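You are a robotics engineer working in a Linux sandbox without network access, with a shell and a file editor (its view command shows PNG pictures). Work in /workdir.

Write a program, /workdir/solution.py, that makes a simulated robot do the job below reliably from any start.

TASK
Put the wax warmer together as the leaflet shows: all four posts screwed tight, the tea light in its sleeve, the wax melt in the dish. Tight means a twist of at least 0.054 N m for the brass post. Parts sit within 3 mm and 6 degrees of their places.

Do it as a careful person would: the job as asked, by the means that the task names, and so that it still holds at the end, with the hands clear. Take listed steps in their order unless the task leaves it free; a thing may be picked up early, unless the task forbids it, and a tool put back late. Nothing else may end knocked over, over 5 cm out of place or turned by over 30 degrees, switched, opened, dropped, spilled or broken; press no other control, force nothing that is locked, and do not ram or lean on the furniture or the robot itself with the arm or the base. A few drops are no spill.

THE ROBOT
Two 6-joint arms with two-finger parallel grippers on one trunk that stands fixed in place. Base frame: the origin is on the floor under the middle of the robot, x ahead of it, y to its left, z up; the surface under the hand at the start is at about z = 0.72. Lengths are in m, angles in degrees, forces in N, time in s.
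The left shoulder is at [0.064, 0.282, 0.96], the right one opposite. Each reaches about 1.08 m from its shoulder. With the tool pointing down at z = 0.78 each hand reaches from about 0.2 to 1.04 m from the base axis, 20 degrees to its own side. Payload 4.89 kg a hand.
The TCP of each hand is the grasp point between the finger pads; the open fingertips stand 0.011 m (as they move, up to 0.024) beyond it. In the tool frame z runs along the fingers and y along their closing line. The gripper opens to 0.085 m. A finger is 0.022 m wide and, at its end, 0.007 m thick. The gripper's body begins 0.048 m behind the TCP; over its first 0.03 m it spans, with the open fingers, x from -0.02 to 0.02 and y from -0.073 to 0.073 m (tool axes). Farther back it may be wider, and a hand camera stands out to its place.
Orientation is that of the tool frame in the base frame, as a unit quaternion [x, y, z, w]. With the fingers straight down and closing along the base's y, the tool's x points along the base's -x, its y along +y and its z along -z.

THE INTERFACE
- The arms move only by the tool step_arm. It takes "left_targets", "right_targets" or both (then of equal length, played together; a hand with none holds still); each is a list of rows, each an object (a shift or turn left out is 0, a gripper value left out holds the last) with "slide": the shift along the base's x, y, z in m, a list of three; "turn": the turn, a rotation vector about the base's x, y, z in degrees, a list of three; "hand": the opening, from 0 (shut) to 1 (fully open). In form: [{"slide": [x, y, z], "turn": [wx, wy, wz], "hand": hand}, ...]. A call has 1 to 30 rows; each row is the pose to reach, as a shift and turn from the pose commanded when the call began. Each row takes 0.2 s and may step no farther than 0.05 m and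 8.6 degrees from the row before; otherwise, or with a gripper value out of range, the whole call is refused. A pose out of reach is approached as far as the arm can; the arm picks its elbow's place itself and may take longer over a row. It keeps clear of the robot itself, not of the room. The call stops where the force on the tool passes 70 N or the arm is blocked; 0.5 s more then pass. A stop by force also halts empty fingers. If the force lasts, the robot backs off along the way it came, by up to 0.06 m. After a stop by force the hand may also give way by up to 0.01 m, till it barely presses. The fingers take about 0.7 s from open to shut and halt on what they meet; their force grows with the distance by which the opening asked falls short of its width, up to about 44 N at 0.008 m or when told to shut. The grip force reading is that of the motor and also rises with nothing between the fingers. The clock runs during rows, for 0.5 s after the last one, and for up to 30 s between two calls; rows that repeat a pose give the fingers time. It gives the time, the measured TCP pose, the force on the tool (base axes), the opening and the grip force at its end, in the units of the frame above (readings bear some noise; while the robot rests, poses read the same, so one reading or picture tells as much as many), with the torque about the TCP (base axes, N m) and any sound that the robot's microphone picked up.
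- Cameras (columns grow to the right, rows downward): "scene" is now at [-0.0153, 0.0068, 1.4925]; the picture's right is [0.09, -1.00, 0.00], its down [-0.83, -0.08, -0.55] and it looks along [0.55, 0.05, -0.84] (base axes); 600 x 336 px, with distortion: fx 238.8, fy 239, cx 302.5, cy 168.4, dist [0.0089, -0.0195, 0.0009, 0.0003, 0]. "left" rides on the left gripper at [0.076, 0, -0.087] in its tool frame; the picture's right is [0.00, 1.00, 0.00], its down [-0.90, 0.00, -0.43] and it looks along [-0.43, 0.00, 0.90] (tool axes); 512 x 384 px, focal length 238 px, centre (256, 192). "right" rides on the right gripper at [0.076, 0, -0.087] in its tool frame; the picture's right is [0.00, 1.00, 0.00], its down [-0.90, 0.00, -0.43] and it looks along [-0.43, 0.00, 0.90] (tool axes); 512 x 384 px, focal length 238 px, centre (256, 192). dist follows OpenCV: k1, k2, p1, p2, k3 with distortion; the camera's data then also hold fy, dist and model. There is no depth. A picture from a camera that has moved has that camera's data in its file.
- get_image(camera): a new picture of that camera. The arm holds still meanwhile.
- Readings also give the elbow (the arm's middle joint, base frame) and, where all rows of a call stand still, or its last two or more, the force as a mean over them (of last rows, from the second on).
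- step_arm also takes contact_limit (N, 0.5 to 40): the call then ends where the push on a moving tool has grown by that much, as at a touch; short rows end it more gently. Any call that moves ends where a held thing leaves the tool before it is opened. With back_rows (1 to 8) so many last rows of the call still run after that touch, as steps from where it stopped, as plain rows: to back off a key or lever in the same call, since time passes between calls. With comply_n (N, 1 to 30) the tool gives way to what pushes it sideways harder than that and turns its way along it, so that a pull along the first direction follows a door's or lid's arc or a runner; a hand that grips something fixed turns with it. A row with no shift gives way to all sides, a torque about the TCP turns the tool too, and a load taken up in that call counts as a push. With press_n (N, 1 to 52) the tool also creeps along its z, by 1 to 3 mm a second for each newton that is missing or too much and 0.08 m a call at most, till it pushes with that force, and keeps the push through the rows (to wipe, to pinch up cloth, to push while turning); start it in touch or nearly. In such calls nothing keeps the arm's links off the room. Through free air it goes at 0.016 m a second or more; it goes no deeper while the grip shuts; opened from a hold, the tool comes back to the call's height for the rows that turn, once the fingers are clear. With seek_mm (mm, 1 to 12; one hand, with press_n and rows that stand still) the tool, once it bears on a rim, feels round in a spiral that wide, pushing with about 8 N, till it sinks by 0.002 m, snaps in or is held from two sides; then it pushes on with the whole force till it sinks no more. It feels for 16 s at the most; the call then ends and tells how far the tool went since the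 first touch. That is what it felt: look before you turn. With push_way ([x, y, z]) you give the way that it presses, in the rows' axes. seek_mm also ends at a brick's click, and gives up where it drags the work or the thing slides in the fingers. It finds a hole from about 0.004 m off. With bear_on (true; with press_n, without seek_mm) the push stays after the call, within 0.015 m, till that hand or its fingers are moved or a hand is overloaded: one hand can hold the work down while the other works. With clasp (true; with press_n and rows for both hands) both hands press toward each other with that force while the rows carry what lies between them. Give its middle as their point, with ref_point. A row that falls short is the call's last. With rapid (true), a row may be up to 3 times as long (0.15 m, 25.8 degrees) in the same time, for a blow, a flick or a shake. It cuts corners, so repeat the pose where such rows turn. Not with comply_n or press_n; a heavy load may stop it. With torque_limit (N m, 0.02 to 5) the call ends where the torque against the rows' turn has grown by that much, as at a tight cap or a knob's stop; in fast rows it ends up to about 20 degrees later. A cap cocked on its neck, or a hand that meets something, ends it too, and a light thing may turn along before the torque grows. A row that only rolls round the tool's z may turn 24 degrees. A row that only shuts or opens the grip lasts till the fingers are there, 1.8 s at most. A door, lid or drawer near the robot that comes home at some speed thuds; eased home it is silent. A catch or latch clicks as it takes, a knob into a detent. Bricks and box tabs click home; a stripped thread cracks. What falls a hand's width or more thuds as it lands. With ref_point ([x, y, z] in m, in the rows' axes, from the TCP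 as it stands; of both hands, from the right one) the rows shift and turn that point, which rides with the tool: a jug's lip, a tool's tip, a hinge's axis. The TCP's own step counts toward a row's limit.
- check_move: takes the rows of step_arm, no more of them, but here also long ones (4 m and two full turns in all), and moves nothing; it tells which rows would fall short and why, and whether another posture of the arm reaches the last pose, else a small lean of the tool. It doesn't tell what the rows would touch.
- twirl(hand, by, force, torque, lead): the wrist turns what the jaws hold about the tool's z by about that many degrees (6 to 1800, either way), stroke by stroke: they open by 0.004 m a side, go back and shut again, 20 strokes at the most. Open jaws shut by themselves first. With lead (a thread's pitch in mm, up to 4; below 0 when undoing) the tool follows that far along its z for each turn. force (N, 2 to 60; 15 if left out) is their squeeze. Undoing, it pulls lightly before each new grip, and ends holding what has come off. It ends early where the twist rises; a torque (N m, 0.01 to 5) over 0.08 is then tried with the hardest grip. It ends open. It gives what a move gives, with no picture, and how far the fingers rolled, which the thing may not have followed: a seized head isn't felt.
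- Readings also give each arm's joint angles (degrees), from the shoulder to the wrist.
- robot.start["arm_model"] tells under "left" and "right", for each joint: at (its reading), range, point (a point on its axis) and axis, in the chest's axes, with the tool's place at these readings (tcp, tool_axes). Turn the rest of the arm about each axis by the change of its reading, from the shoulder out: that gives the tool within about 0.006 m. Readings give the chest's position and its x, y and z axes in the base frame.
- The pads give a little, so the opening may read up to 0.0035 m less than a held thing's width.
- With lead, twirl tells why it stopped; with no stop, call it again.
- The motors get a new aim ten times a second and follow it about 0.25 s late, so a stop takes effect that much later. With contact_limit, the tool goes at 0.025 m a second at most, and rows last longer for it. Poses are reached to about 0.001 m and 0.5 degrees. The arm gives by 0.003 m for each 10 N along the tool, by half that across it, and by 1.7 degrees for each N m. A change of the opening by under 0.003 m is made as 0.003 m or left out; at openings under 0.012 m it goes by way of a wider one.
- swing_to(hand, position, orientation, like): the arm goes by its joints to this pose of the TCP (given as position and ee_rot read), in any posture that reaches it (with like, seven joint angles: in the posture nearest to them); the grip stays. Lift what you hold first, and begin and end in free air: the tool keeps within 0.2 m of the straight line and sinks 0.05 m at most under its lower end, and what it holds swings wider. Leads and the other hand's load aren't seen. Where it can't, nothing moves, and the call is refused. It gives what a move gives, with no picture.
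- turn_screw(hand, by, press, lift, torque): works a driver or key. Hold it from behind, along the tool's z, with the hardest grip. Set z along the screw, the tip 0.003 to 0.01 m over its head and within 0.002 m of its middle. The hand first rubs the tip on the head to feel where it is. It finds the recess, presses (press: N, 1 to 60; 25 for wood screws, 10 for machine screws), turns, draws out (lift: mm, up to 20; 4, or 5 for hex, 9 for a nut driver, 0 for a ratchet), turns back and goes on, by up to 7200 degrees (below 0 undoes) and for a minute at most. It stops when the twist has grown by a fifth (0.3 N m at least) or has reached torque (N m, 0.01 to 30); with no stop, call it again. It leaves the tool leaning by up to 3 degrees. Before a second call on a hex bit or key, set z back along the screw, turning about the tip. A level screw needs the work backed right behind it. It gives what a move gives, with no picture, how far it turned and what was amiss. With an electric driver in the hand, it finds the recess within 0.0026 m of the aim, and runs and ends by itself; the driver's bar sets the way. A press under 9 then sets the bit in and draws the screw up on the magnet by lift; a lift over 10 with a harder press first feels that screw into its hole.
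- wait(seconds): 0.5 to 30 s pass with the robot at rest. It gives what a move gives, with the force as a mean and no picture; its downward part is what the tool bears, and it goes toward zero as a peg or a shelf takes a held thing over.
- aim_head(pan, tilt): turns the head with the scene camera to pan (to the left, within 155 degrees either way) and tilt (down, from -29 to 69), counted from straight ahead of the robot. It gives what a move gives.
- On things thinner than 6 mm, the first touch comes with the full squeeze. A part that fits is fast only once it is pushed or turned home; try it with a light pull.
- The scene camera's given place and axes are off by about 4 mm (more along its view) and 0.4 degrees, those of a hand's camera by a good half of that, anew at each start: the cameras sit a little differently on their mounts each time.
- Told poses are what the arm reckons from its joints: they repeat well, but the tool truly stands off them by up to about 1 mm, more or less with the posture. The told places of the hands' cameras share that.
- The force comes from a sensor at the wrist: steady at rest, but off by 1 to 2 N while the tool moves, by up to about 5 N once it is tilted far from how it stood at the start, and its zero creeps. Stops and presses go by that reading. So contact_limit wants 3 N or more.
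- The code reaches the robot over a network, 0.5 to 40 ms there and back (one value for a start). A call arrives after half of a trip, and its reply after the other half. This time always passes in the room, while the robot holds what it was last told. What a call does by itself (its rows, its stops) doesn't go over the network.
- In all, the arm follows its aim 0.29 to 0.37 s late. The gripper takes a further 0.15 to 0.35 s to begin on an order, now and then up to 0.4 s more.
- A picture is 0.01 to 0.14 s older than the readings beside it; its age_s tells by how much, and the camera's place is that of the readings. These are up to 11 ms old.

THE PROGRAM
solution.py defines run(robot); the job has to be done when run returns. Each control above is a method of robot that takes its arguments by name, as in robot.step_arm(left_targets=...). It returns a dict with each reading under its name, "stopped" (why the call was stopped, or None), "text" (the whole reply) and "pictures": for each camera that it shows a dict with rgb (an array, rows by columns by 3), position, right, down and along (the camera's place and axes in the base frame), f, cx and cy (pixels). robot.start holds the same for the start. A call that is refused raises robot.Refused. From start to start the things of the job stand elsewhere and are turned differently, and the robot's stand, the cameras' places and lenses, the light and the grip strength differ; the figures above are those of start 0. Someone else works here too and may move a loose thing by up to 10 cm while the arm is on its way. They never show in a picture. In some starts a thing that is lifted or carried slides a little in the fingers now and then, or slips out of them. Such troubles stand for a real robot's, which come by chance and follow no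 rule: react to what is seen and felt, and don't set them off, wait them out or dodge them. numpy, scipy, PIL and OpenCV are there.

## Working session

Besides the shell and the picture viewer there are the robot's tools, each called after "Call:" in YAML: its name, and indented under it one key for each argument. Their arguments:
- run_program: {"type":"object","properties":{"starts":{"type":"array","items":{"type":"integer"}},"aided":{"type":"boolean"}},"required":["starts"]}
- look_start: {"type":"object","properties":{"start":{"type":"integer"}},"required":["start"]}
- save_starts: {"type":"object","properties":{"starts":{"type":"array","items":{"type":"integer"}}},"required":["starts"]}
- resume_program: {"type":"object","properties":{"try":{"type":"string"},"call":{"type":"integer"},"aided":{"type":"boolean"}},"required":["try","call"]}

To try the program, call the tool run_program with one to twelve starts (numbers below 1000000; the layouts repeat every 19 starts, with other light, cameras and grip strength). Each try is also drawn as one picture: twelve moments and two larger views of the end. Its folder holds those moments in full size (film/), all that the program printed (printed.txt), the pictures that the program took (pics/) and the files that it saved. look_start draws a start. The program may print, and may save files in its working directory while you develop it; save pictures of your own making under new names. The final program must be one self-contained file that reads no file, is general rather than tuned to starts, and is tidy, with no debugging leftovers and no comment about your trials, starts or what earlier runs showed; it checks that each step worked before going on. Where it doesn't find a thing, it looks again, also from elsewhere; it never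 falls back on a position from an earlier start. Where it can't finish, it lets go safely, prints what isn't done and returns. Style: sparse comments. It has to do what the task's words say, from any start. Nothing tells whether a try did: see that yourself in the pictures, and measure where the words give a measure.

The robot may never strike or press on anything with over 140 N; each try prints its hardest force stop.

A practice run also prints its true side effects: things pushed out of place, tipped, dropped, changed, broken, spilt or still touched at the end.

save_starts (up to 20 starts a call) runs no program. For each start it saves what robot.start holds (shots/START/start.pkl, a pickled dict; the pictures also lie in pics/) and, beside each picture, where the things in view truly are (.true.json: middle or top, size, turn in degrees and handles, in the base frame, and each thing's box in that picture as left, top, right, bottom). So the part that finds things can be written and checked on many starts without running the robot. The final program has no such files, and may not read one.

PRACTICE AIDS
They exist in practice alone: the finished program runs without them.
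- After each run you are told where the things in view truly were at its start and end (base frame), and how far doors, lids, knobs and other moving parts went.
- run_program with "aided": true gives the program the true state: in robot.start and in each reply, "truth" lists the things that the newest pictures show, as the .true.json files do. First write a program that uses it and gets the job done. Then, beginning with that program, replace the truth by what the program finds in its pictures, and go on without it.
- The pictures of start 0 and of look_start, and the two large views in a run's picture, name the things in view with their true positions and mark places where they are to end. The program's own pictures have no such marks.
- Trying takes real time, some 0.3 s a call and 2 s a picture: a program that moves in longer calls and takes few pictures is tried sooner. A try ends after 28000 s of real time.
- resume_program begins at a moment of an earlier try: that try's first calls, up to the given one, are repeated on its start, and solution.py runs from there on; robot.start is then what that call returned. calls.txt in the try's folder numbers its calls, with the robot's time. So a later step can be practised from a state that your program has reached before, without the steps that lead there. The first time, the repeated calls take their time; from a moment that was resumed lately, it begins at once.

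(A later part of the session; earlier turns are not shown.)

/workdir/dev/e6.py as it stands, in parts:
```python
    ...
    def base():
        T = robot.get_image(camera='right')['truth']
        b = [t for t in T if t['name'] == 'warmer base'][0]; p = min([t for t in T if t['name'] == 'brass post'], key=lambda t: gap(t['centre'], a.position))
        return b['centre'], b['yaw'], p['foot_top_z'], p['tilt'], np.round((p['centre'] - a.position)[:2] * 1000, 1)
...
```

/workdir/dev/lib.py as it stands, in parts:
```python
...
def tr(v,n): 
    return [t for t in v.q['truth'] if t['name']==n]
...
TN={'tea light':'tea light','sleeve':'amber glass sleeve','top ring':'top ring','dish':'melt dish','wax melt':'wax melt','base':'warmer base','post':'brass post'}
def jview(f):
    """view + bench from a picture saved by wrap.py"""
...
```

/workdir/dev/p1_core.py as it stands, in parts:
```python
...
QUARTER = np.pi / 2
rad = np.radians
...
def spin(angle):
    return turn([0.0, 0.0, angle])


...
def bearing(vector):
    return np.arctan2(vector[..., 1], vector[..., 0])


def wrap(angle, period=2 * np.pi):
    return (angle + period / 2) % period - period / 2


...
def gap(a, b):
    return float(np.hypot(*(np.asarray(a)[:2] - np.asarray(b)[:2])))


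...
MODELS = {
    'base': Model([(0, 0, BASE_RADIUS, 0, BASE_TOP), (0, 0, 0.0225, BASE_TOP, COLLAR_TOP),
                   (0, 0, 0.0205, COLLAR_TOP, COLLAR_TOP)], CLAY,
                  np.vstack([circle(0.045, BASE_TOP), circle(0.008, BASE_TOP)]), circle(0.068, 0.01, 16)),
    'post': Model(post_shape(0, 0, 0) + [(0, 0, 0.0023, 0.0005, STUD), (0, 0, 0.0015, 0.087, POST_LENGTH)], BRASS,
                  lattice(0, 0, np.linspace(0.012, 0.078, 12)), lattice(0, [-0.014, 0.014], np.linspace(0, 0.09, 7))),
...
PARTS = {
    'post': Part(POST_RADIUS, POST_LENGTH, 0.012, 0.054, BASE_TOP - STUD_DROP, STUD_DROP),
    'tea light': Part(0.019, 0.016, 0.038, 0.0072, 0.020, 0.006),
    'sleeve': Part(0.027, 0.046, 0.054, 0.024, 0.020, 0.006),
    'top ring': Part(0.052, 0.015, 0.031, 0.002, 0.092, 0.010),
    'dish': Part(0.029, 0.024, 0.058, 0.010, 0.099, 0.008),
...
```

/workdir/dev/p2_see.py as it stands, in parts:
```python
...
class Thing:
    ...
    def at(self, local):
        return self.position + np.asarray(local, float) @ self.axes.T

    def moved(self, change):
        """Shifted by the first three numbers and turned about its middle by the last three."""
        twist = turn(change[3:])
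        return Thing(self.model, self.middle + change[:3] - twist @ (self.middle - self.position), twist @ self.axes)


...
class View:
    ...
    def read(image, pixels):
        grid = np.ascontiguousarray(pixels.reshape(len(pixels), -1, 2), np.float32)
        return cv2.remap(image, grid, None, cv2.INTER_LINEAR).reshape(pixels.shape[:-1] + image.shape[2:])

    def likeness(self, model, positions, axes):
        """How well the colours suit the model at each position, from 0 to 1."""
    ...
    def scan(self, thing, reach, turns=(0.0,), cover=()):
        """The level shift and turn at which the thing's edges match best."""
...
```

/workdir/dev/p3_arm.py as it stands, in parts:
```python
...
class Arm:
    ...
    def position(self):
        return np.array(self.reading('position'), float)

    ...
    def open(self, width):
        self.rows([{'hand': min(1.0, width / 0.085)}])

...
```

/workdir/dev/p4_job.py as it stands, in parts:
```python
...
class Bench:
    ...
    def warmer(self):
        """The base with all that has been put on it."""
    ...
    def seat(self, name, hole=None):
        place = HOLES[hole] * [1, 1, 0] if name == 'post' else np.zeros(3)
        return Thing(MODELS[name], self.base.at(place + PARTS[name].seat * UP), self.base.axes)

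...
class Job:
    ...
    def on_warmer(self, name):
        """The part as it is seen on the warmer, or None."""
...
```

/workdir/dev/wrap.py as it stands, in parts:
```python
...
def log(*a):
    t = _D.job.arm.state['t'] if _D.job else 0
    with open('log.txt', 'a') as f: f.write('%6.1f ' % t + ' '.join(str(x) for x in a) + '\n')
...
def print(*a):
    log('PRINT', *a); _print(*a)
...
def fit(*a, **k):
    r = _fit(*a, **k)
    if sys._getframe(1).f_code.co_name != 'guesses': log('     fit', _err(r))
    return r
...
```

```bash
cd /workdir && cat > dev/ins.py <<'E'
import re,sys
for d in sys.argv[1:]:
    o=d.split('start')[1]+': '; on=False; err=''
    for l in open(d+'/log.txt'):
        m=re.search(r' pick (.*)',l)
        if m: on=True; o+=m[1][:2]+':'
        m=re.search(r'touch \((\w+), array\(\[(.*?)\]\)',l)
        if m and on and m[1]=='True': o+='%.0f '%(float(m[2].split(',')[2])-5)
        if re.search(r' (place|set_down) \(',l): on=False; o+='| '
        if 'STOP' in l: o+='<STOP@%s>'%l.split()[0]
        if 'PRINT' in l and 'lost' not in l: o+='<%s@%s> '%(' '.join(l.split()[-2:]),l.split()[0].split('.')[0])
    print(o[:420])
E
python3 dev/ins.py runs/015_start*; grep -h "truth moved" runs/015_start*/log.txt | grep -v "warmer base" | awk '{print $4,$5}' | sort | uniq -c | head -12
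```

```text
19: po:5 5 4 0 | po:4 4 4 4 4 4 5 12 12 <go in@382> 12 12 12 12 12 13 13 12 12 <go in@455> 8 12 8 | <the fingers@652> <the post@667> 
20: po:0 | po:-0 | po:-0 | po:-0 | te:0 | sl:0 | to:1 | di:0 | wa:0 | <is assembled.@964> 
21: po:-0 | po:5 5 5 5 5 5 5 5 5 <go in@374> 5 5 5 5 0 | po:-0 | po:-0 | te:0 | sl:0 | to:0 | di:-0 | wa:-0 | <is assembled.@1652> 
22: po:<STOP@50.7><measured one@52> <the post@67> 
23: po:3 4 3 -0 | <the post@513> <free path@810> <the post@826> 
24: po:3 4 3 3 4 4 4 4 4 <go in@125> -0 | <come tight@638> <the post@668> <the post@690> <the post@711> <the post@733> <the post@755> <the post@759> 
25: po:1 | <come tight@480> po:0 | <come tight@1260> po:-0 | po:-0 | te:-0 | sl:0 | to:0 | di:0 | wa:-0 | <is assembled.@2013> 
26: po:4 4 -0 | po:0 | po:4 4 -0 | po:0 | te:1 | sl:0 | to:0 | di:0 | wa:0 | <is assembled.@955> 
27: po:5 5 5 -0 | po:1 | po:0 | po:-0 | te:1 | sl:1 | to:1 | di:1 | wa:0 | <is assembled.@899> 
28: po:-0 | po:0 | <come tight@819> <come tight@1348> po:1 | po:5 0 | te:0 | <its seat@2312> sl:0 | to:-0 | di:-0 | wa:-0 | <is assembled.@2485> 
29: po:-0 | po:-0 | po:1 | po:2 | te:-0 | sl:0 | to:0 | di:-0 | wa:-1 | <its seat@1008> <be seen@1025> <is assembled.@1030> 
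30: po:0 | <STOP@428.6>po:4 5 4 0 | po:-0 | po:5 6 2 | <tea light@1219> <tea light@1237> <tea light@1256> te:1 | te:0 | sl:0 | to:14 15 15 15 15 15 15 15 15 <go in@1491> 15 15 15 15 15 15 14 14 15 <go in@1569> 15 15 15 15 15 15 15 15 15 <go in@1645> 14 15 15 15 15 15 14 15 14 <go in@1724> 15 15 15 15 14 15 15 15 15 <go in@1804> 14 15 15 15 14 15 14 15 14 <go in@1882> <top ring@1884> 
     18 amber glass
     14 melt dish
     19 tea light
     15 top ring
     14 wax melt
      1 wax warmer
```

```bash
cd /workdir && cat > /tmp/t15.py <<'E'
exec(open('/workdir/dev/lib.py').read())
for d in sorted(glob.glob('runs/015_start*')):
    o=d[-2:]+' '
    for f in sorted(glob.glob(d+'/*place_sight_warmer_sight.pkl')):
        v,b=jview(f); h=v.q['job']['held']; st=v.q['state']
        if len(b.posts)==4 or not h: continue
        A=Rotation.from_quat(st['right_ee_rot']).as_matrix(); P=Thing(MODELS['post'],st['right_position']+A@h[0],A@h[1])
        w=fit([v],v.scan(b.warmer(),0.015,rad([-4,-2,0,2,4]),[P]),cover=[P])
        tp=min(tr(v,'brass post'),key=lambda t:np.linalg.norm(t['centre']-P.at([0,0,0.045]))); tb=tr(v,'warmer base')[0]
        H=spin(bearing(-A[:,0])); e1=(tp['centre']-P.at([0,0,0.0455]))@H*1000; e2=(tb['centre']-w.position)@H*1000
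        g=fit([v],v.scan(P,0.004),rise=0.005); e3=(g.position-P.position)@H*1000
        o+='p(%.1f %.1f %.0f t%d) b(%.1f %.1f) v(%.1f %.1f %.1f) | '%(*e1,tp['tilt'],*e2[:2],*e3)
    print(o[:400])
E
python3 /tmp/t15.py
```

```text
19 p(0.6 0.3 1 t0) b(-0.8 0.0) v(3.2 -0.0 -1.7) | p(-0.3 -0.5 1 t1) b(-0.2 0.3) v(0.4 -0.3 0.7) | p(-0.5 0.0 1 t1) b(-0.4 0.2) v(-0.6 -0.3 1.7) | p(-0.9 -0.6 -7 t0) b(-0.8 0.4) v(-0.8 -0.1 -3.0) | p(-0.5 -1.0 -7 t0) b(-0.4 -0.4) v(-0.1 -0.1 -3.9) | p(-0.7 0.1 -7 t0) b(-0.5 0.4) v(-0.1 -0.1 -4.0) | 
20 p(0.4 0.1 0 t0) b(-0.3 0.0) v(0.9 0.1 0.2) | p(0.1 0.5 1 t0) b(7.0 3.2) v(0.9 0.2 0.4) | p(0.3 -0.6 -0 t0) b(-0.1 -0.2) v(1.7 0.2 -0.4) | p(0.4 0.1 0 t0) b(0.4 0.5) v(-0.4 -0.2 1.4) | p(-0.1 0.3 -0 t0) b(0.2 -0.3) v(0.4 0.3 0.5) | 
21 p(0.2 -1.0 0 t0) b(0.4 -1.0) v(3.4 0.1 -2.0) | p(0.7 0.1 0 t0) b(0.4 -0.3) v(1.8 -0.1 -0.9) | p(1.2 -0.0 1 t0) b(0.5 -0.6) v(1.6 -0.1 -0.9) | p(-0.5 -0.6 0 t2) b(-0.2 -0.6) v(1.2 -0.1 -1.7) | p(-0.1 -0.6 0 t2) b(-0.8 -0.2) v(0.3 -0.1 -1.2) | p(0.9 0.1 1 t0) b(1.4 0.1) v(0.3 -0.3 1.1) | p(0.7 -0.7 1 t0) b(1.3 0.4) v(-1.6 -0.1 2.8) | p(0.4 -0.1 1 t1) b(0.1 -0.3) v(-0.9 -0.0 2.2) | 
22 
23 p(1.5 0.1 -0 t0) b(0.7 0.3) v(1.4 -0.1 0.7) | 
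24 p(1.6 0.1 0 t0) b(0.9 -1.0) v(1.0 0.3 1.0) | p(1.2 -0.2 1 t0) b(0.9 -1.0) v(2.0 0.3 0.1) | 
25 p(0.4 -0.2 -0 t0) b(0.5 -0.3) v(3.6 0.0 -3.2) | p(0.0 0.0 1 t0) b(-0.7 29.5) v(1.7 0.1 -0.7) | p(0.3 0.3 0 t0) b(-0.2 -0.1) v(1.1 0.1 0.1) | p(0.2 -0.1 0 t0) b(-0.3 -0.4) v(1.1 0.3 0.1) | p(0.4 -0.7 0 t1) b(-0.1 0.1) v(0.7 0.0 0.5) | 
26 p(0.4 0.4 0 t0) b(0.1 -0.0) v(4.1 -0.2 -2.6) | p(0.2 0.5 -0 t0) b(13.0 8.4) v(-1.4 0.3 2.4) | p(-0.1 0.4 0 t0) b(-0.0 0.3) v(2.1 -0.0 -0.9) | p(0.2 -0.4 0 t0) b(-0.6 -0.0) v(2.6 -0.2 -1.0) | p(0.1 0.1 0 t1) b(-0.7 0.4) v(0.8 -0.2 -0.3) | 
27 p(0.2 -0.6 1 t1) b(-0.8 -0.9) v(3.5 0.2 -1.3) | p(-1.1 -0.4 1 t0) b(-1.0 -0.2) v(1.4 -0.0 -2.1) | p(-0.7 -0.4 2 t0) b(-1.2 -0.4) v(1.4 -0.1 -0.5) | p(-1.4 -0.4 2 t0) b(-1.8 -1.1) v(1.1 0.3 -0.3) | 
28 p(1.3 -0.3 -0 t0) b(1.1 -0.8) v(5.7 0.0 -3.3) | p(1.0 0.1 -0 t0) b(0.5 -0.0) v(3.0 0.0 -1.7) | p(0.9 0.3 -1 t1) b(0.3 -0.4) v(3.1 0.0 -1.8) | p(1.0 0.4 0 t1) b(8.9 1.1) v(2.2 -0.2 -1.1) | p(0.2 -0.0 0 t0) b(0.2 0.0) v(2.2 -0.2 -0.8) | p(0.9 0.3 -0 t0) b(0.5 0.1) v(2.6 -0.1 -1.4) | 
29 p(1.6 -0.2 -1 t0) b(1.2 0.1) v(4.4 0.1 -2.8) | p(1.9 0.8 -1 t0) b(1.6 -0.3) v(4.7 0.4 -2.8) | p(0.5 -0.0 -1 t0) b(0.7 -0.6) v(3.7 0.3 -2.1) | p(0.5 0.3 -2 t0) b(0.8 -0.0) v(2.0 0.2 -2.2) | p(1.3 0.2 -2 t0) b(1.4 -0.1) v(-0.0 0.2 -0.1) | 
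30 p(0.6 -0.2 -0 t0) b(0.1 -0.6) v(2.9 0.1 -1.2) | p(0.6 -0.0 -0 t0) b(45.0 13.2) v(1.4 -0.0 -0.5) | p(0.6 -0.1 -0 t0) b(0.1 -0.8) v(1.5 0.1 -1.1) | p(-0.2 -0.0 0 t1) b(0.2 -0.4) v(2.1 0.2 -0.6) | p(0.7 -0.6 -1 t0) b(-0.7 -0.1) v(3.2 0.0 -3.2) | 
```

```bash
cd /workdir && cat > /tmp/t16.py <<'E'
exec(open('/workdir/dev/lib.py').read())
for d in sorted(glob.glob('runs/015_start*')):
    o=d[-2:]+' '; seen=set()
    for f in sorted(glob.glob(d+'/*place_sight_warmer_sight.pkl')):
        v,b=jview(f); h=v.q['job']['held']; st=v.q['state']
        if len(b.posts)<4 or not h: continue
        n=list(PARTS)[1+len(b.fitted)]
        if n in seen: continue
        seen.add(n)
        A=Rotation.from_quat(st['right_ee_rot']).as_matrix(); P=Thing(MODELS[n],st['right_position']+A@h[0],A@h[1])
        w=fit([v],v.scan(b.warmer(),0.015,rad([-4,-2,0,2,4]),[P]),cover=[P])
        tp=tr(v,TN[n])[0]; tb=tr(v,'warmer base')[0]
        H=spin(bearing(-A[:,0])); e1=(np.r_[tp['centre'][:2],tp['foot_top_z'][0]]-P.position)@H*1000; e2=(tb['centre']-w.position)@H*1000
        g=max((fit([v],v.scan(P.moved([0,0,-z,0,0,0]),0.003,rad([-4,0,4]) if n=='top ring' else (0,)),rise=0.005) for z in (0,0.005,0.01)),key=lambda t:t.support); e3=(g.position-P.position)@H*1000
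        dy=lambda t,x: np.degrees(wrap(rad(t['yaw']+45)-x.yaw,QUARTER))
        o+='%s p(%.1f %.1f %.0f) b(%.1f %.1f s%.2f) v(%.1f %.1f %.0f s%.2f)'%(n[:2],*e1,*e2[:2],w.support,*e3,g.support)+(' yaw %.1f %.1f %.1f'%(dy(tp,P),dy(tb,w),dy(tp,g)) if n=='top ring' else '')+'|'
    if seen: print(o)
E
python3 /tmp/t16.py; grep -A7 -m1 "truth moved tea light" runs/015_start28/log.txt | cut -c1-150 | tail -3;  grep -B4 "not in its seat" runs/015_start2[89]/log.txt | cut -c17-170 | grep fit
```

```text
20 te p(-0.7 0.2 -1) b(-0.3 0.0 s0.73) v(0.1 0.2 -0 s0.82)|sl p(0.4 0.3 0) b(-0.2 -0.1 s0.75) v(-0.5 0.0 0 s0.88)|to p(0.6 0.1 -1) b(-0.3 0.3 s0.66) v(-0.1 0.1 1 s0.71) yaw 0.5 -0.2 0.0|di p(0.2 0.1 -0) b(-0.4 0.1 s0.66) v(-0.4 0.1 0 s0.81)|wa p(-0.6 -0.3 -0) b(0.3 0.4 s0.81) v(1.2 0.2 -2 s0.55)|
21 te p(-0.7 -1.3 1) b(0.2 -1.3 s0.75) v(-0.1 -0.0 0 s0.67)|sl p(1.1 -0.1 1) b(1.5 0.5 s0.74) v(-0.7 -0.3 1 s0.78)|to p(1.5 0.6 0) b(1.5 0.6 s0.66) v(0.5 -0.1 1 s0.70) yaw 0.2 0.5 -0.2|di p(0.7 0.5 1) b(0.6 0.5 s0.74) v(0.5 -0.2 0 s0.71)|wa p(0.4 0.5 0) b(0.6 0.5 s0.81) v(1.6 -0.5 -2 s0.49)|
25 te p(-0.3 0.1 1) b(-0.2 0.1 s0.70) v(0.2 0.0 0 s0.76)|sl p(-0.5 0.2 0) b(-0.4 -0.2 s0.73) v(-0.3 -0.1 0 s0.80)|to p(0.2 0.4 -0) b(-0.3 -0.1 s0.73) v(-0.4 0.1 0 s0.74) yaw -0.4 0.7 -0.3|di p(-0.6 -0.0 1) b(-0.4 0.6 s0.75) v(-0.1 0.3 0 s0.81)|wa p(-0.6 0.1 0) b(-0.7 -0.3 s0.86) v(1.4 -0.5 -2 s0.58)|
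26 te p(-0.7 0.5 1) b(-0.7 0.5 s0.71) v(-0.1 -0.0 1 s0.76)|sl p(-0.3 0.1 0) b(-0.6 0.9 s0.67) v(-0.5 0.0 1 s0.81)|to p(-1.0 -0.2 1) b(-0.8 0.9 s0.74) v(-1.0 -0.1 0 s0.71) yaw -0.9 0.4 -0.3|di p(0.1 -0.5 1) b(-0.2 0.9 s0.74) v(-0.4 -0.1 0 s0.74)|wa p(-0.9 -0.0 1) b(-0.1 0.9 s0.74) v(1.2 0.4 -2 s0.54)|
27 te p(-0.8 -0.9 1) b(-0.8 -0.8 s0.73) v(0.1 -0.0 -0 s0.89)|sl p(-0.3 -0.5 1) b(-0.3 -0.6 s0.71) v(-0.6 -0.1 0 s0.86)|to p(0.0 -0.2 1) b(0.3 -0.9 s0.60) v(-1.1 -0.1 0 s0.70) yaw -0.5 -0.3 -0.0|di p(-0.4 -0.7 2) b(-0.7 -0.8 s0.76) v(-0.3 0.0 -0 s0.88)|wa p(-0.4 0.0 1) b(-1.0 -0.6 s0.80) v(0.8 -0.1 -2 s0.55)|
28 te p(-0.6 0.1 0) b(0.2 -0.7 s0.69) v(1.6 -0.6 -3 s0.58)|sl p(0.1 -0.4 -1) b(0.8 -0.1 s0.59) v(0.1 -0.2 0 s0.69)|to p(-0.5 -0.1 -0) b(0.7 0.3 s0.64) v(-1.0 -0.4 1 s0.70) yaw -1.2 0.3 0.0|di p(-0.1 -0.2 -1) b(0.8 -0.9 s0.74) v(0.3 -0.1 0 s0.73)|wa p(-0.0 0.1 -0) b(0.8 0.7 s0.82) v(2.2 -0.3 -2 s0.52)|
29 te p(-0.4 -0.1 -1) b(0.3 0.6 s0.64) v(1.1 0.1 -0 s0.67)|sl p(0.1 0.1 -1) b(0.4 0.9 s0.63) v(-0.1 0.0 0 s0.79)|to p(-0.6 -0.3 -1) b(-0.1 0.8 s0.59) v(-0.4 0.1 1 s0.72) yaw -0.2 0.1 0.5|di p(0.1 0.3 -1) b(-0.2 0.5 s0.62) v(0.4 0.2 0 s0.78)|wa p(0.4 0.5 -0) b(-0.1 0.7 s0.76) v(2.0 0.2 -2 s0.50)|
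30 te p(-0.6 -0.3 -0) b(0.1 -0.3 s0.66) v(-0.0 0.2 1 s0.84)|sl p(-0.6 -0.2 0) b(0.2 -0.1 s0.67) v(-0.3 -0.0 0 s0.79)|to p(0.2 0.3 -4) b(0.2 -0.3 s0.76) v(-0.2 0.2 -3 s0.72) yaw 4.1 -0.1 0.4|
2312.5 pic 27 fit_part_on_warmer call 1979
2312.5    truth moved tea light [0.537, 0.034, 0.856] [0.552, 0.031, 0.748] 56.0 54.0 tilt 0
2312.5      fit s0.41 [551.6  31.1 740.2] tea light err [-0.4  0.1] yaw 14
/log.txt-2312.5 pic 27 fit_part_on_warmer call 1979
/log.txt-2312.5      fit s0.41 [551.6  31.1 740.2] tea light err [-0.4  0.1] yaw 14
/log.txt-2312.5      fit s0.66 [552.1  31.3 720.2] warmer base err [ 0.1 -0.7] yaw -1
/log.txt-1008.1 pic 38 fit_part_on_warmer call 654
/log.txt-1008.1      fit s0.42 [548.6 -79.1 834.4] melt dish err [-0.4 -0.1] yaw 0
/log.txt-1008.1      fit s0.76 [548.5 -79.2 721.5] warmer base err [ 0.5 -0.2] yaw -1
```

```bash
cd /workdir && cat > /tmp/t17.py <<'E'
exec(open('/workdir/dev/lib.py').read())
import collections
R=collections.defaultdict(list); names=list(PARTS)[1:]; MV=[]
for d in sorted(glob.glob('runs/015_start*')):
    fs=sorted(glob.glob(d+'/*on_warmer.pkl')); 
    for f in fs:
        v,b=jview(f); k=len(b.fitted); n=names[k]
        if not tr(v,TN[n]) or gap(tr(v,TN[n])[0]['centre'],b.base.position)>0.01: continue
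        for m,tag in ((n,'in'),(names[k+1] if k<4 else None,'out')):
            if not m: continue
            cov=[b.warmer()]; g=fit([v],v.scan(b.seat(m),0.012,cover=cov),cover=cov)
            R[m,tag].append('%.2f/%.1f/%.1f'%(g.support,gap(g.position,b.base.position)*1000,v.likeness(g.model._replace(around=g.model.around+5),g.position[None],g.axes)[0]))
            if m=='wax melt' and tag=='in': MV.append((v,b.seat(m),cov))
            if tag=='in': b.fitted.append(n)
    for f in sorted(glob.glob(d+'/*pick_sight.pkl')):
        v,b=jview(f)
        if len(b.fitted)==4: t=tr(v,'wax melt')[0]; MV.append((v,Thing(MODELS['wax melt'],np.r_[t['centre'][:2],b.floor],np.eye(3)),[]))
for k,x in R.items(): print(k,' '.join(x))
for r0,r1,top in [(0.0153,0.0153,0.02),(0.0153,0.0145,0.02),(0.0153,0.0137,0.02),(0.0153,0.0153,0.0185),(0.0145,0.0145,0.02),(0.016,0.016,0.02),(0.015,0.015,0.019)]:
    m=MODELS['wax melt']._replace(shape=[(0,0,r0,0,top)] if r0==r1 else [(0,0,r0,0,0),(0,0,r1,0.001,top)]); S=[]
    for v,t,c in MV:
        g=fit([v],v.scan(replace(t,model=m),0.005,cover=c),cover=c); A=Rotation.from_quat(v.q['state']['right_ee_rot']).as_matrix()
        S.append((len(c),g.support,((np.array(tr(v,'wax melt')[0]['centre'])-g.position)@A)[0]*1000))
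    S=np.array(S); print(r0,r1,top,[np.r_[S[S[:,0]==k].mean(0)[1:],S[S[:,0]==k].min(0)[1]] for k in (0,1)])
E
python3 /tmp/t17.py
```

```text
('tea light', 'in') 1.00/0.2/0.8 1.00/0.8/0.6 1.00/0.2/0.2 0.99/0.7/0.6 1.00/0.5/0.8 0.44/0.8/0.5 0.51/1.5/0.5 0.99/0.9/0.8 1.00/0.3/0.1
('sleeve', 'out') 0.37/6.1/0.1 0.35/11.9/0.1 0.30/3.6/0.1 0.29/6.4/0.1 0.33/8.3/0.0 0.24/6.2/0.1 0.25/2.7/0.1 0.28/7.9/0.1 0.28/4.5/0.0
('sleeve', 'in') 0.83/0.2/0.2 0.85/0.7/0.2 0.94/0.6/0.5 0.81/0.2/0.3 0.80/1.3/0.1 0.71/0.4/0.4 0.73/0.5/0.1 0.88/0.3/0.3
('top ring', 'out') 0.22/3.2/0.2 0.23/3.4/0.2 0.22/3.9/0.2 0.23/4.7/0.2 0.23/3.6/0.2 0.23/4.5/0.2 0.17/3.4/0.2 0.26/4.0/0.2
('top ring', 'in') 0.82/0.1/0.9 0.80/0.8/1.0 0.84/0.6/0.9 0.79/0.2/1.0 0.81/0.2/0.9 0.80/0.3/1.0 0.78/0.4/1.0
('dish', 'out') 0.11/12.7/0.0 0.19/6.6/0.0 0.21/7.6/0.0 0.12/8.8/0.0 0.20/12.7/0.0 0.16/8.7/0.0 0.14/9.0/0.0
('dish', 'in') 0.96/0.7/0.4 0.90/0.5/0.6 0.95/0.4/0.4 0.89/0.6/0.8 0.92/0.5/0.5 0.88/0.3/0.6 0.89/0.3/0.7
('wax melt', 'out') 0.37/8.9/0.0 0.36/8.2/0.0 0.45/10.5/0.0 0.31/10.4/0.0 0.38/7.1/0.0 0.42/8.3/0.0 0.33/7.5/0.0
('wax melt', 'in') 0.52/0.8/0.8 0.38/1.2/0.8 0.50/0.8/0.7 0.43/1.1/0.8 0.60/1.7/0.9 0.41/0.3/0.8 0.47/0.3/0.8 0.44/0.4/0.8 0.62/0.5/0.8
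0.0153 0.0153 0.02 [array([ 0.64, -0.07,  0.58]), array([ 0.49, -0.46,  0.38])]
0.0153 0.0145 0.02 [array([ 0.45, -0.21,  0.36]), array([0.3 , 0.25, 0.22])]
0.0153 0.0137 0.02 [array([ 0.32, -0.22,  0.26]), array([ 0.29, -3.49,  0.17])]
0.0153 0.0153 0.0185 [array([0.63, 0.48, 0.51]), array([0.46, 0.6 , 0.37])]
0.0145 0.0145 0.02 [array([ 0.43, -0.41,  0.36]), array([0.3 , 0.21, 0.22])]
0.016 0.016 0.02 [array([0.46, 0.42, 0.31]), array([ 0.57, -1.23,  0.5 ])]
0.015 0.015 0.019 [array([0.57, 0.22, 0.45]), array([0.41, 0.23, 0.29])]
```

```bash
cd /workdir; ls; wc -l dev/*.py; cat dev/build.sh; cat dev/p1_core.py
```

```text
__pycache__
dev
pics
runs
shots
solution.py
start0
tab.py
   119 dev/a1.py
   130 dev/a2.py
    53 dev/base0.py
    29 dev/e1.py
    26 dev/e2.py
    39 dev/e3.py
    18 dev/e4.py
     9 dev/e5.py
    27 dev/e6.py
    15 dev/e7.py
    20 dev/geo.py
    12 dev/ins.py
    82 dev/lib.py
    26 dev/m1.py
    16 dev/mont.py
   131 dev/old_p1.py
   208 dev/old_p2.py
   203 dev/old_p3.py
   132 dev/p1_core.py
   219 dev/p2_see.py
   203 dev/p3_arm.py
   554 dev/p4_job.py
    10 dev/pk.py
    19 dev/tw.py
    20 dev/v5.py
    78 dev/wrap.py
  2398 total
#!/bin/bash
cd /workdir; cat dev/p1_core.py dev/p2_see.py dev/p3_arm.py dev/p4_job.py > solution.py
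for f in "$@"; do cat $f >> solution.py; done
python3 -m py_compile solution.py && wc -l solution.py
"""Assembles the wax warmer: posts, tea light, sleeve, top ring, dish, wax melt."""
from collections import namedtuple
from dataclasses import dataclass, replace

import cv2
import numpy as np
from scipy.optimize import least_squares
from scipy.spatial.transform import Rotation

UP = np.array([0.0, 0.0, 1.0])
DOWN = np.diag([-1.0, 1.0, -1.0])
QUARTER = np.pi / 2
rad = np.radians


class Trouble(Exception):
    """A step did not work out."""


def turn(vector):
    return Rotation.from_rotvec(vector).as_matrix()


def spin(angle):
    return turn([0.0, 0.0, angle])


def aim(heading, pitch=0.0):
    """Tool axes: fingers down, camera looking along heading, fingertips swung that way by pitch."""
    return spin(heading) @ turn([0.0, -pitch, 0.0]) @ DOWN


def way(angle):
    return np.stack([np.cos(angle), np.sin(angle), np.zeros_like(angle)], -1)


def bearing(vector):
    return np.arctan2(vector[..., 1], vector[..., 0])


def wrap(angle, period=2 * np.pi):
    return (angle + period / 2) % period - period / 2


def unit(vector):
    return vector / np.maximum(np.linalg.norm(vector, axis=-1, keepdims=True), 1e-12)


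def gap(a, b):
    return float(np.hypot(*(np.asarray(a)[:2] - np.asarray(b)[:2])))


def circle(radius, z, count=12):
    return radius * way(np.arange(count) * 2 * np.pi / count) + z * UP


def lattice(xs, ys, zs):
    return np.stack(np.meshgrid(xs, ys, zs, indexing='ij'), -1).reshape(-1, 3).astype(float)


# ---------------------------------------------------------------- the kit (m)

BENCH = 0.72
BASE_RADIUS, BASE_TOP, COLLAR_TOP = 0.0517, 0.020, 0.026
HOLES = circle(0.040, BASE_TOP, 4)
POST_RADIUS, POST_LENGTH, STUD, SHOULDER, STUD_DROP = 0.006, 0.091, 0.008, 0.081, 0.0045
SLOTS, RACK_TOP = lattice(0, [-0.072, -0.024, 0.024, 0.072], 0.004), 0.028
SHEET = turn([0.0, rad(27), 0.0])
TIGHT = 0.054

# Colours as log(red / green), log(blue / green) and log brightness against the bench, and their spreads.
CLAY = (0.47, -0.31, 0.0), (0.11, 0.11, 9.0)
WOOD = (0.20, -0.32, 0.0), (0.07, 0.12, 9.0)
AMBER = (0.24, -0.33, 0.0), (0.10, 0.15, 9.0)
BRASS = (0.25, -0.65, 0.0), (0.15, 0.28, 9.0)
PURPLE = (0.20, 0.33, 0.0), (0.09, 0.13, 9.0)
WHITE = (0.025, -0.03, 0.42), (0.05, 0.05, 0.17)
CREAM = (0.03, -0.055, 0.20), (0.025, 0.028, 0.17)

# shape: cylinders (x, y, radius, bottom, top), the flat ones being mere circles.
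# face: points that show the colour; around: points that do not.
Model = namedtuple('Model', 'shape colour face around')


def post_shape(x, y, foot, hidden=STUD):
    return [(x, y, 0.0058, foot + hidden, foot + SHOULDER), (x, y, 0.003, foot + SHOULDER, foot + 0.087)]


def sheet_spots(grow):
    """Points on (or, grown, around) the three large clay-coloured pictures of the leaflet."""
    spots = [(-0.1, 0.048, 0.027, 0.027), (0.15, 0.213, 0.036, 0.019), (0.1, 0.068, 0.016, 0.003),
             (0.1, 0.023, 0.016, 0.002)]
    dial = circle(1.0, 0.0)
    return np.vstack([np.c_[dial[:, 2], y + (a + grow) * dial[:, 0], z + (b + grow) * dial[:, 1]]
                      for y, z, a, b in spots]) @ SHEET.T


MODELS = {
    'base': Model([(0, 0, BASE_RADIUS, 0, BASE_TOP), (0, 0, 0.0225, BASE_TOP, COLLAR_TOP),
                   (0, 0, 0.0205, COLLAR_TOP, COLLAR_TOP)], CLAY,
                  np.vstack([circle(0.045, BASE_TOP), circle(0.008, BASE_TOP)]), circle(0.068, 0.01, 16)),
    'post': Model(post_shape(0, 0, 0) + [(0, 0, 0.0023, 0.0005, STUD), (0, 0, 0.0015, 0.087, POST_LENGTH)], BRASS,
                  lattice(0, 0, np.linspace(0.012, 0.078, 12)), lattice(0, [-0.014, 0.014], np.linspace(0, 0.09, 7))),
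    'tea light': Model([(0, 0, 0.019, 0, 0.0157)], WHITE,
                       np.vstack([circle(0.007, 0.016, 6), circle(0.014, 0.016)]), circle(0.028, 0.016, 16)),
    'sleeve': Model([(0, 0, 0.027, 0, 0.046), (0, 0, 0.024, 0.046, 0.046)], AMBER,
                    np.vstack([circle(0.022, 0.038), circle(0.022, 0.02)]), circle(0.05, 0.023, 16)),
    'top ring': Model([(0, 0, BASE_RADIUS, 0, 0.015), (0, 0, 0.0235, 0.015, 0.015)]
                      + [(x, y, 0.0035, 0.015, 0.015) for x, y, _ in HOLES], CLAY,
                      np.vstack([circle(0.031, 0.015), circle(0.046, 0.015)]),
                      np.vstack([circle(0.066, 0.008), circle(0.005, 0.008)])),
    'dish': Model([(0, 0, 0.029, 0.008, 0.024), (0, 0, 0.0255, 0.024, 0.024)], CREAM,
                  np.vstack([circle(0.01, 0.018, 6), circle(0.026, 0.022, 16)]), circle(0.042, 0.016, 16)),
    'wax melt': Model([(0, 0, 0.0153, 0, 0.02)], PURPLE,
                      np.vstack([circle(0.004, 0.01, 4), circle(0.01, 0.01, 8)]), circle(0.03, 0.01, 16)),
    'rack': Model([], WOOD, lattice([-0.011, 0.0], [-0.088, -0.048, -0.036, 0.0, 0.036, 0.048, 0.088], 0.022),
                  np.vstack([lattice([-0.04, 0.04], np.linspace(-0.09, 0.09, 5), 0.0),
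                             lattice([-0.02, -0.01, 0.0], [-0.116, -0.108, 0.125], 0.018)])),
    'leaflet': Model([], CLAY, sheet_spots(0.0), sheet_spots(0.014)),
}

# grip: width between the pads; tips: height of the fingertips on the part; seat: height of its foot when fitted;
# rim: how much higher it rests when it misses its seat.
Part = namedtuple('Part', 'radius height grip tips seat rim')
PARTS = {
    'post': Part(POST_RADIUS, POST_LENGTH, 0.012, 0.054, BASE_TOP - STUD_DROP, STUD_DROP),
    'tea light': Part(0.019, 0.016, 0.038, 0.0072, 0.020, 0.006),
    'sleeve': Part(0.027, 0.046, 0.054, 0.024, 0.020, 0.006),
    'top ring': Part(0.052, 0.015, 0.031, 0.002, 0.092, 0.010),
    'dish': Part(0.029, 0.024, 0.058, 0.010, 0.099, 0.008),
    'wax melt': Part(0.016, 0.020, 0.032, 0.011, 0.113, 0.010),
}
```

```bash
cd /workdir; cat dev/p2_see.py
```

```text
# ---------------------------------------------------------------- seeing

@dataclass
class Thing:
    model: Model
    position: np.ndarray
    axes: np.ndarray
    support: float = 0.0

    @property
    def yaw(self):
        return float(bearing(self.axes[:, 0]))

    @property
    def upright(self):
        return self.axes[2, 2] > 0.9

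    @property
    def middle(self):
        return self.at(self.model.face.mean(0))

    def at(self, local):
        return self.position + np.asarray(local, float) @ self.axes.T

    def moved(self, change):
        """Shifted by the first three numbers and turned about its middle by the last three."""
        twist = turn(change[3:])
        return Thing(self.model, self.middle + change[:3] - twist @ (self.middle - self.position), twist @ self.axes)


def camera_pose(picture):
    axes = np.array([picture[key] for key in ('right', 'down', 'along')], float).T
    return np.array(picture['position'], float), Rotation.from_matrix(axes).as_matrix()


class View:
    """One picture; blockers are spheres (x, y, z, radius) that stand in its way."""
    EDGE = 0.025

    def __init__(self, picture, pose=None, blockers=()):
        self.position, self.axes = pose or camera_pose(picture)
        self.focal = np.array([picture['f'], picture.get('fy', picture['f'])], float)
        self.centre = np.array([picture['cx'], picture['cy']], float) - 0.5
        self.dist = np.array(picture.get('dist', np.zeros(5)), float)
        rgb = cv2.GaussianBlur(np.asarray(picture['rgb'], np.float32)[..., :3], (0, 0), 0.6) + 6
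        self.clear = np.zeros(rgb.shape[:2], np.float32)
        self.clear[4:-4, 4:-4] = 1
        for sphere in blockers:
            self.hide(sphere[:3] + circle(sphere[3], 0.0) @ self.axes.T)

        opponent = rgb @ np.array([[0.33, 1.2, 0.6], [0.34, -1.2, 0.6], [0.33, 0, -1.2]], np.float32)
        level = cv2.GaussianBlur(opponent[..., 0], (0, 0), 5)[..., None] + 15
        self.slopes = [cv2.Scharr(opponent, -1, *order, scale=1 / 32) / level for order in ((1, 0), (0, 1))]
        grain = ((self.slopes[0] + 1j * self.slopes[1]) ** 2).sum(-1)
        grain /= np.abs(grain) + self.EDGE ** 2
        self.grain = np.dstack([grain.real, grain.imag]).astype(np.float32)

        self.tint = np.log(rgb) @ np.array([[1, 0, 1 / 3], [-1, -1, 1 / 3], [0, 1, 1 / 3]], np.float32)
        bench = self.read(self.tint, self.project(lattice(np.arange(0.3, 0.8, 0.01), np.arange(-0.4, 0.4, 0.01), BENCH)))
        grey = bench[(np.hypot(bench[:, 0], bench[:, 1]) < 0.2) & (bench[:, 2] > 4.2)]
        if len(grey):
            self.tint -= np.median(grey, axis=0)

    def hide(self, corners):
        corners = corners[(corners - self.position) @ self.axes[:, 2] > 0.005]
        if len(corners) > 2:
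            cv2.fillConvexPoly(self.clear, cv2.convexHull(self.project(corners).round().astype(np.int32)), 0)

    def project(self, points):
        local = (points - self.position) @ self.axes
        flat = local[..., :2] / np.maximum(local[..., 2:], 1e-3)
        k1, k2, p1, p2, k3 = self.dist
        x, y, r2 = flat[..., 0], flat[..., 1], np.minimum((flat ** 2).sum(-1), 2.5)
        bent = flat * (1 + r2 * (k1 + r2 * (k2 + r2 * k3)))[..., None]
        bent += np.stack([2 * p1 * x * y + p2 * (r2 + 2 * x * x), p1 * (r2 + 2 * y * y) + 2 * p2 * x * y], -1)
        return np.clip(bent * self.focal + self.centre, -1e4, 1e4)

    @staticmethod
    def read(image, pixels):
        grid = np.ascontiguousarray(pixels.reshape(len(pixels), -1, 2), np.float32)
        return cv2.remap(image, grid, None, cv2.INTER_LINEAR).reshape(pixels.shape[:-1] + image.shape[2:])

    def likeness(self, model, positions, axes):
        """How well the colours suit the model at each position, from 0 to 1."""
        if len(positions) > 20000:
            return np.concatenate([self.likeness(model, some, axes) for some in np.array_split(positions, 2)])
        pixels = [self.project(positions[:, None] + points @ axes.T) for points in (model.face, model.around)]
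        tints, seen = ([self.read(image, each) for each in pixels] for image in (self.tint, self.clear))
        ground = np.median(np.where(seen[1][..., None] > 0, tints[1], 0), axis=1, keepdims=True)
        colour, spread = model.colour
        colour = colour + np.clip(ground, [-0.04, -0.04, -1], [0.04, 0.04, 1])
        face, around = ((np.exp(-0.5 * (((tint - colour) / spread) ** 2).sum(-1)) * mask).sum(1)
                        / np.maximum(mask.sum(1), 0.7 * mask.shape[1]) for tint, mask in zip(tints, seen))
        return face * (1 - around) ** 2

    def outline(self, thing, cover=()):
        """The thing's visible edges: points, their pixels and their normals in the picture."""
        eye = (self.position - thing.position) @ thing.axes
        step = 2.2 * np.linalg.norm(eye) / self.focal[0]
        points, tangents = [], []
        for x, y, radius, bottom, top in thing.model.shape:
            angles = np.linspace(0, 2 * np.pi, max(12, int(np.sqrt(radius * 0.012) * 2 * np.pi / step)), endpoint=False)
            for z in {bottom, top}:
                points.append(radius * way(angles) + [x, y, z])
                tangents.append(way(angles + np.pi / 2))
            heights = np.arange(bottom + step, top - step / 2, 1.5 * step)
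            toward = eye - [x, y, 0]
            half = np.arccos(min(1.0, radius / max(np.hypot(*toward[:2]), 1e-6)))
            for side in (-half, half):
                points.append(radius * way(bearing(toward) + side) + [x, y, 0] + heights[:, None] * UP)
                tangents.append(np.tile(UP, (len(heights), 1)))
        points, tangents = thing.at(np.vstack(points)), np.vstack(tangents) @ thing.axes.T
        keep = self.read(self.clear, self.project(points)) > 0.5
        for other in (thing, *cover):
            keep &= ~self.behind(other, points)
        points, tangents = points[keep], tangents[keep]
        pixels = self.project(points)
        along = unit(self.project(points + 1e-4 * tangents) - pixels)
        return points, pixels, along[:, ::-1] * [1, -1]

    def behind(self, thing, points):
        local = (points - thing.position) @ thing.axes
        rays = (self.position - thing.position) @ thing.axes - local
        rays[:, 2] += 1e-9
        hidden = np.zeros(len(points), bool)
        for x, y, radius, bottom, top in thing.model.shape:
            if top > bottom:
                ends = np.sort((np.array([bottom + 1e-4, top - 1e-4]) - local[:, 2:]) / rays[:, 2:], axis=1)
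                first, last, out = np.maximum(ends[:, 0], 0), np.minimum(ends[:, 1], 1), local[:, :2] - [x, y]
                nearest = np.clip(-(out * rays[:, :2]).sum(1) / ((rays[:, :2] ** 2).sum(1) + 1e-12), first, last)
                hidden |= (first < last) & (np.hypot(*(out + nearest[:, None] * rays[:, :2]).T) < 0.985 * radius)
        return hidden

    def edges(self, pixels, normals, reach):
        """For each sample: how far along its normal the picture's edge lies, and how clear that is."""
        offsets = np.arange(-reach - 0.5, reach + 0.6, 0.5)
        grid = pixels[:, None] + offsets[:, None] * normals[:, None]
        slope = sum(self.read(self.slopes[k], grid) * normals[:, None, k:k + 1] for k in (0, 1))
        profile = np.linalg.norm(slope, axis=-1)
        before, peak, after = profile[:, :-2], profile[:, 1:-1], profile[:, 2:]
        clear = np.where((peak >= before) & (peak > after), peak ** 2 / (peak ** 2 + self.EDGE ** 2), 0)
        best = np.arange(len(pixels)), np.argmax(clear * np.exp(-(offsets[1:-1] / reach) ** 2), axis=1)
        shift = 0.25 * (after - before)[best] / np.maximum((2 * peak - before - after)[best], 1e-6)
        return offsets[1:-1][best[1]] + np.clip(shift, -0.25, 0.25), clear[best]

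    def scan(self, thing, reach, turns=(0.0,), cover=()):
        """The level shift and turn at which the thing's edges match best."""
        step = 1.2 * np.linalg.norm(self.position - thing.position) / self.focal[0]
        ticks = np.arange(-int(reach / step), int(reach / step) + 1) * step
        shifts = lattice(ticks, ticks, 0.0)
        best, found = -1.0, thing
        for angle in turns:
            points, _, normals = self.outline(thing.moved([0, 0, 0, 0, 0, angle]), cover)
            if len(points) < 12:
                continue
            double = np.c_[normals[:, 0] ** 2 - normals[:, 1] ** 2, 2 * normals[:, 0] * normals[:, 1]]
            scores = (self.read(self.grain, self.project(points + shifts[:, None])) * double).sum(-1).mean(1)
            if scores.max() > best:
                best, found = scores.max(), thing.moved([*shifts[scores.argmax()], 0, 0, angle])
        return found

    def pulls(self, thing, reach, cover):
        """For each edge sample: its miss in pixels, its clearness, and its rate with each way that the thing can move."""
        points, pixels, normals = self.outline(thing, cover)
        if not len(points):
            return np.zeros((0, 8))
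        local = (points - thing.position) @ thing.axes
        rates = [((self.project(thing.moved(1e-4 * nudge).at(local)) - pixels) * normals).sum(1) / 1e-4
                 for nudge in np.eye(6)]
        return np.stack([*self.edges(pixels, normals, reach), *rates], 1)


def spot(views, model, places, attitudes=None, count=4):
    """The likeliest poses by colour, well apart; an attitude is a set of axes with the height of the middle."""
    middle = model.face.mean(0)
    attitudes = attitudes or [(np.eye(3), middle[2])]
    starts = [places + height * UP - axes @ middle for axes, height in attitudes]
    scores = np.array([np.mean([view.likeness(model, start, axes) for view in views], axis=0)
                       for start, (axes, _) in zip(starts, attitudes)])
    found = []
    while len(found) < count and scores.max() > 0.1:
        k, n = np.unravel_index(scores.argmax(), scores.shape)
        found.append(Thing(model, starts[k][n], attitudes[k][0], float(scores[k, n])))
        scores[:, np.linalg.norm(places - places[n], axis=1) < 0.04] = 0
    return found


def fit(views, thing, rise=0.0003, tilt=0.0001, cover=()):
    """Draws the thing onto the pictures' edges; rise and tilt say how far its height and its lean are in doubt."""
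    change, prior = np.zeros(6), 1 / np.square([0.01, 0.01, rise, tilt, tilt, 0.2])
    fitted = thing.moved(change)
    for reach, soft in ((2.5, 1.5), (2.0, 1.0), (1.5, 0.6), (1.5, 0.5), (1.5, 0.5)):
        pulls = np.vstack([view.pulls(fitted, reach, cover) for view in views])
        if len(pulls) < 12:
            return fitted
        misses, clear, rates = pulls[:, 0], pulls[:, 1], pulls[:, 2:]
        weighted = rates.T * clear / (1 + (misses / soft) ** 2)
        change += np.linalg.solve(weighted @ rates + np.diag(prior), weighted @ misses - prior * change)
        fitted = thing.moved(change)
    fitted.support = float(np.mean(clear * (np.abs(misses) < 0.8)))
    return fitted


def calibrate(sightings):
    """The hand camera's offset on its mount, from fits of one resting thing; also the thing's place and the misfit."""
    def misfit(unknown):
        errors = list(unknown[:6] / ([0.003] * 3 + [rad(0.3)] * 3))
        for view, thing in sightings:
            twist = view.axes @ turn(unknown[3:6]) @ view.axes.T
            place = view.position + view.axes @ unknown[:3] + twist @ (thing.position - view.position)
            yaw = bearing(twist @ thing.axes[:, 0])
            errors += [*(place - unknown[6:9]) / 0.0004, wrap(yaw - unknown[9], np.pi / 2) / rad(0.15)]
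        return errors

    first = sightings[0][1]
    result = least_squares(misfit, np.r_[np.zeros(6), first.position, first.yaw], x_scale=0.001)
    return result.x[:6], Thing(first.model, result.x[6:9], spin(result.x[9])), np.abs(result.fun).max()
```

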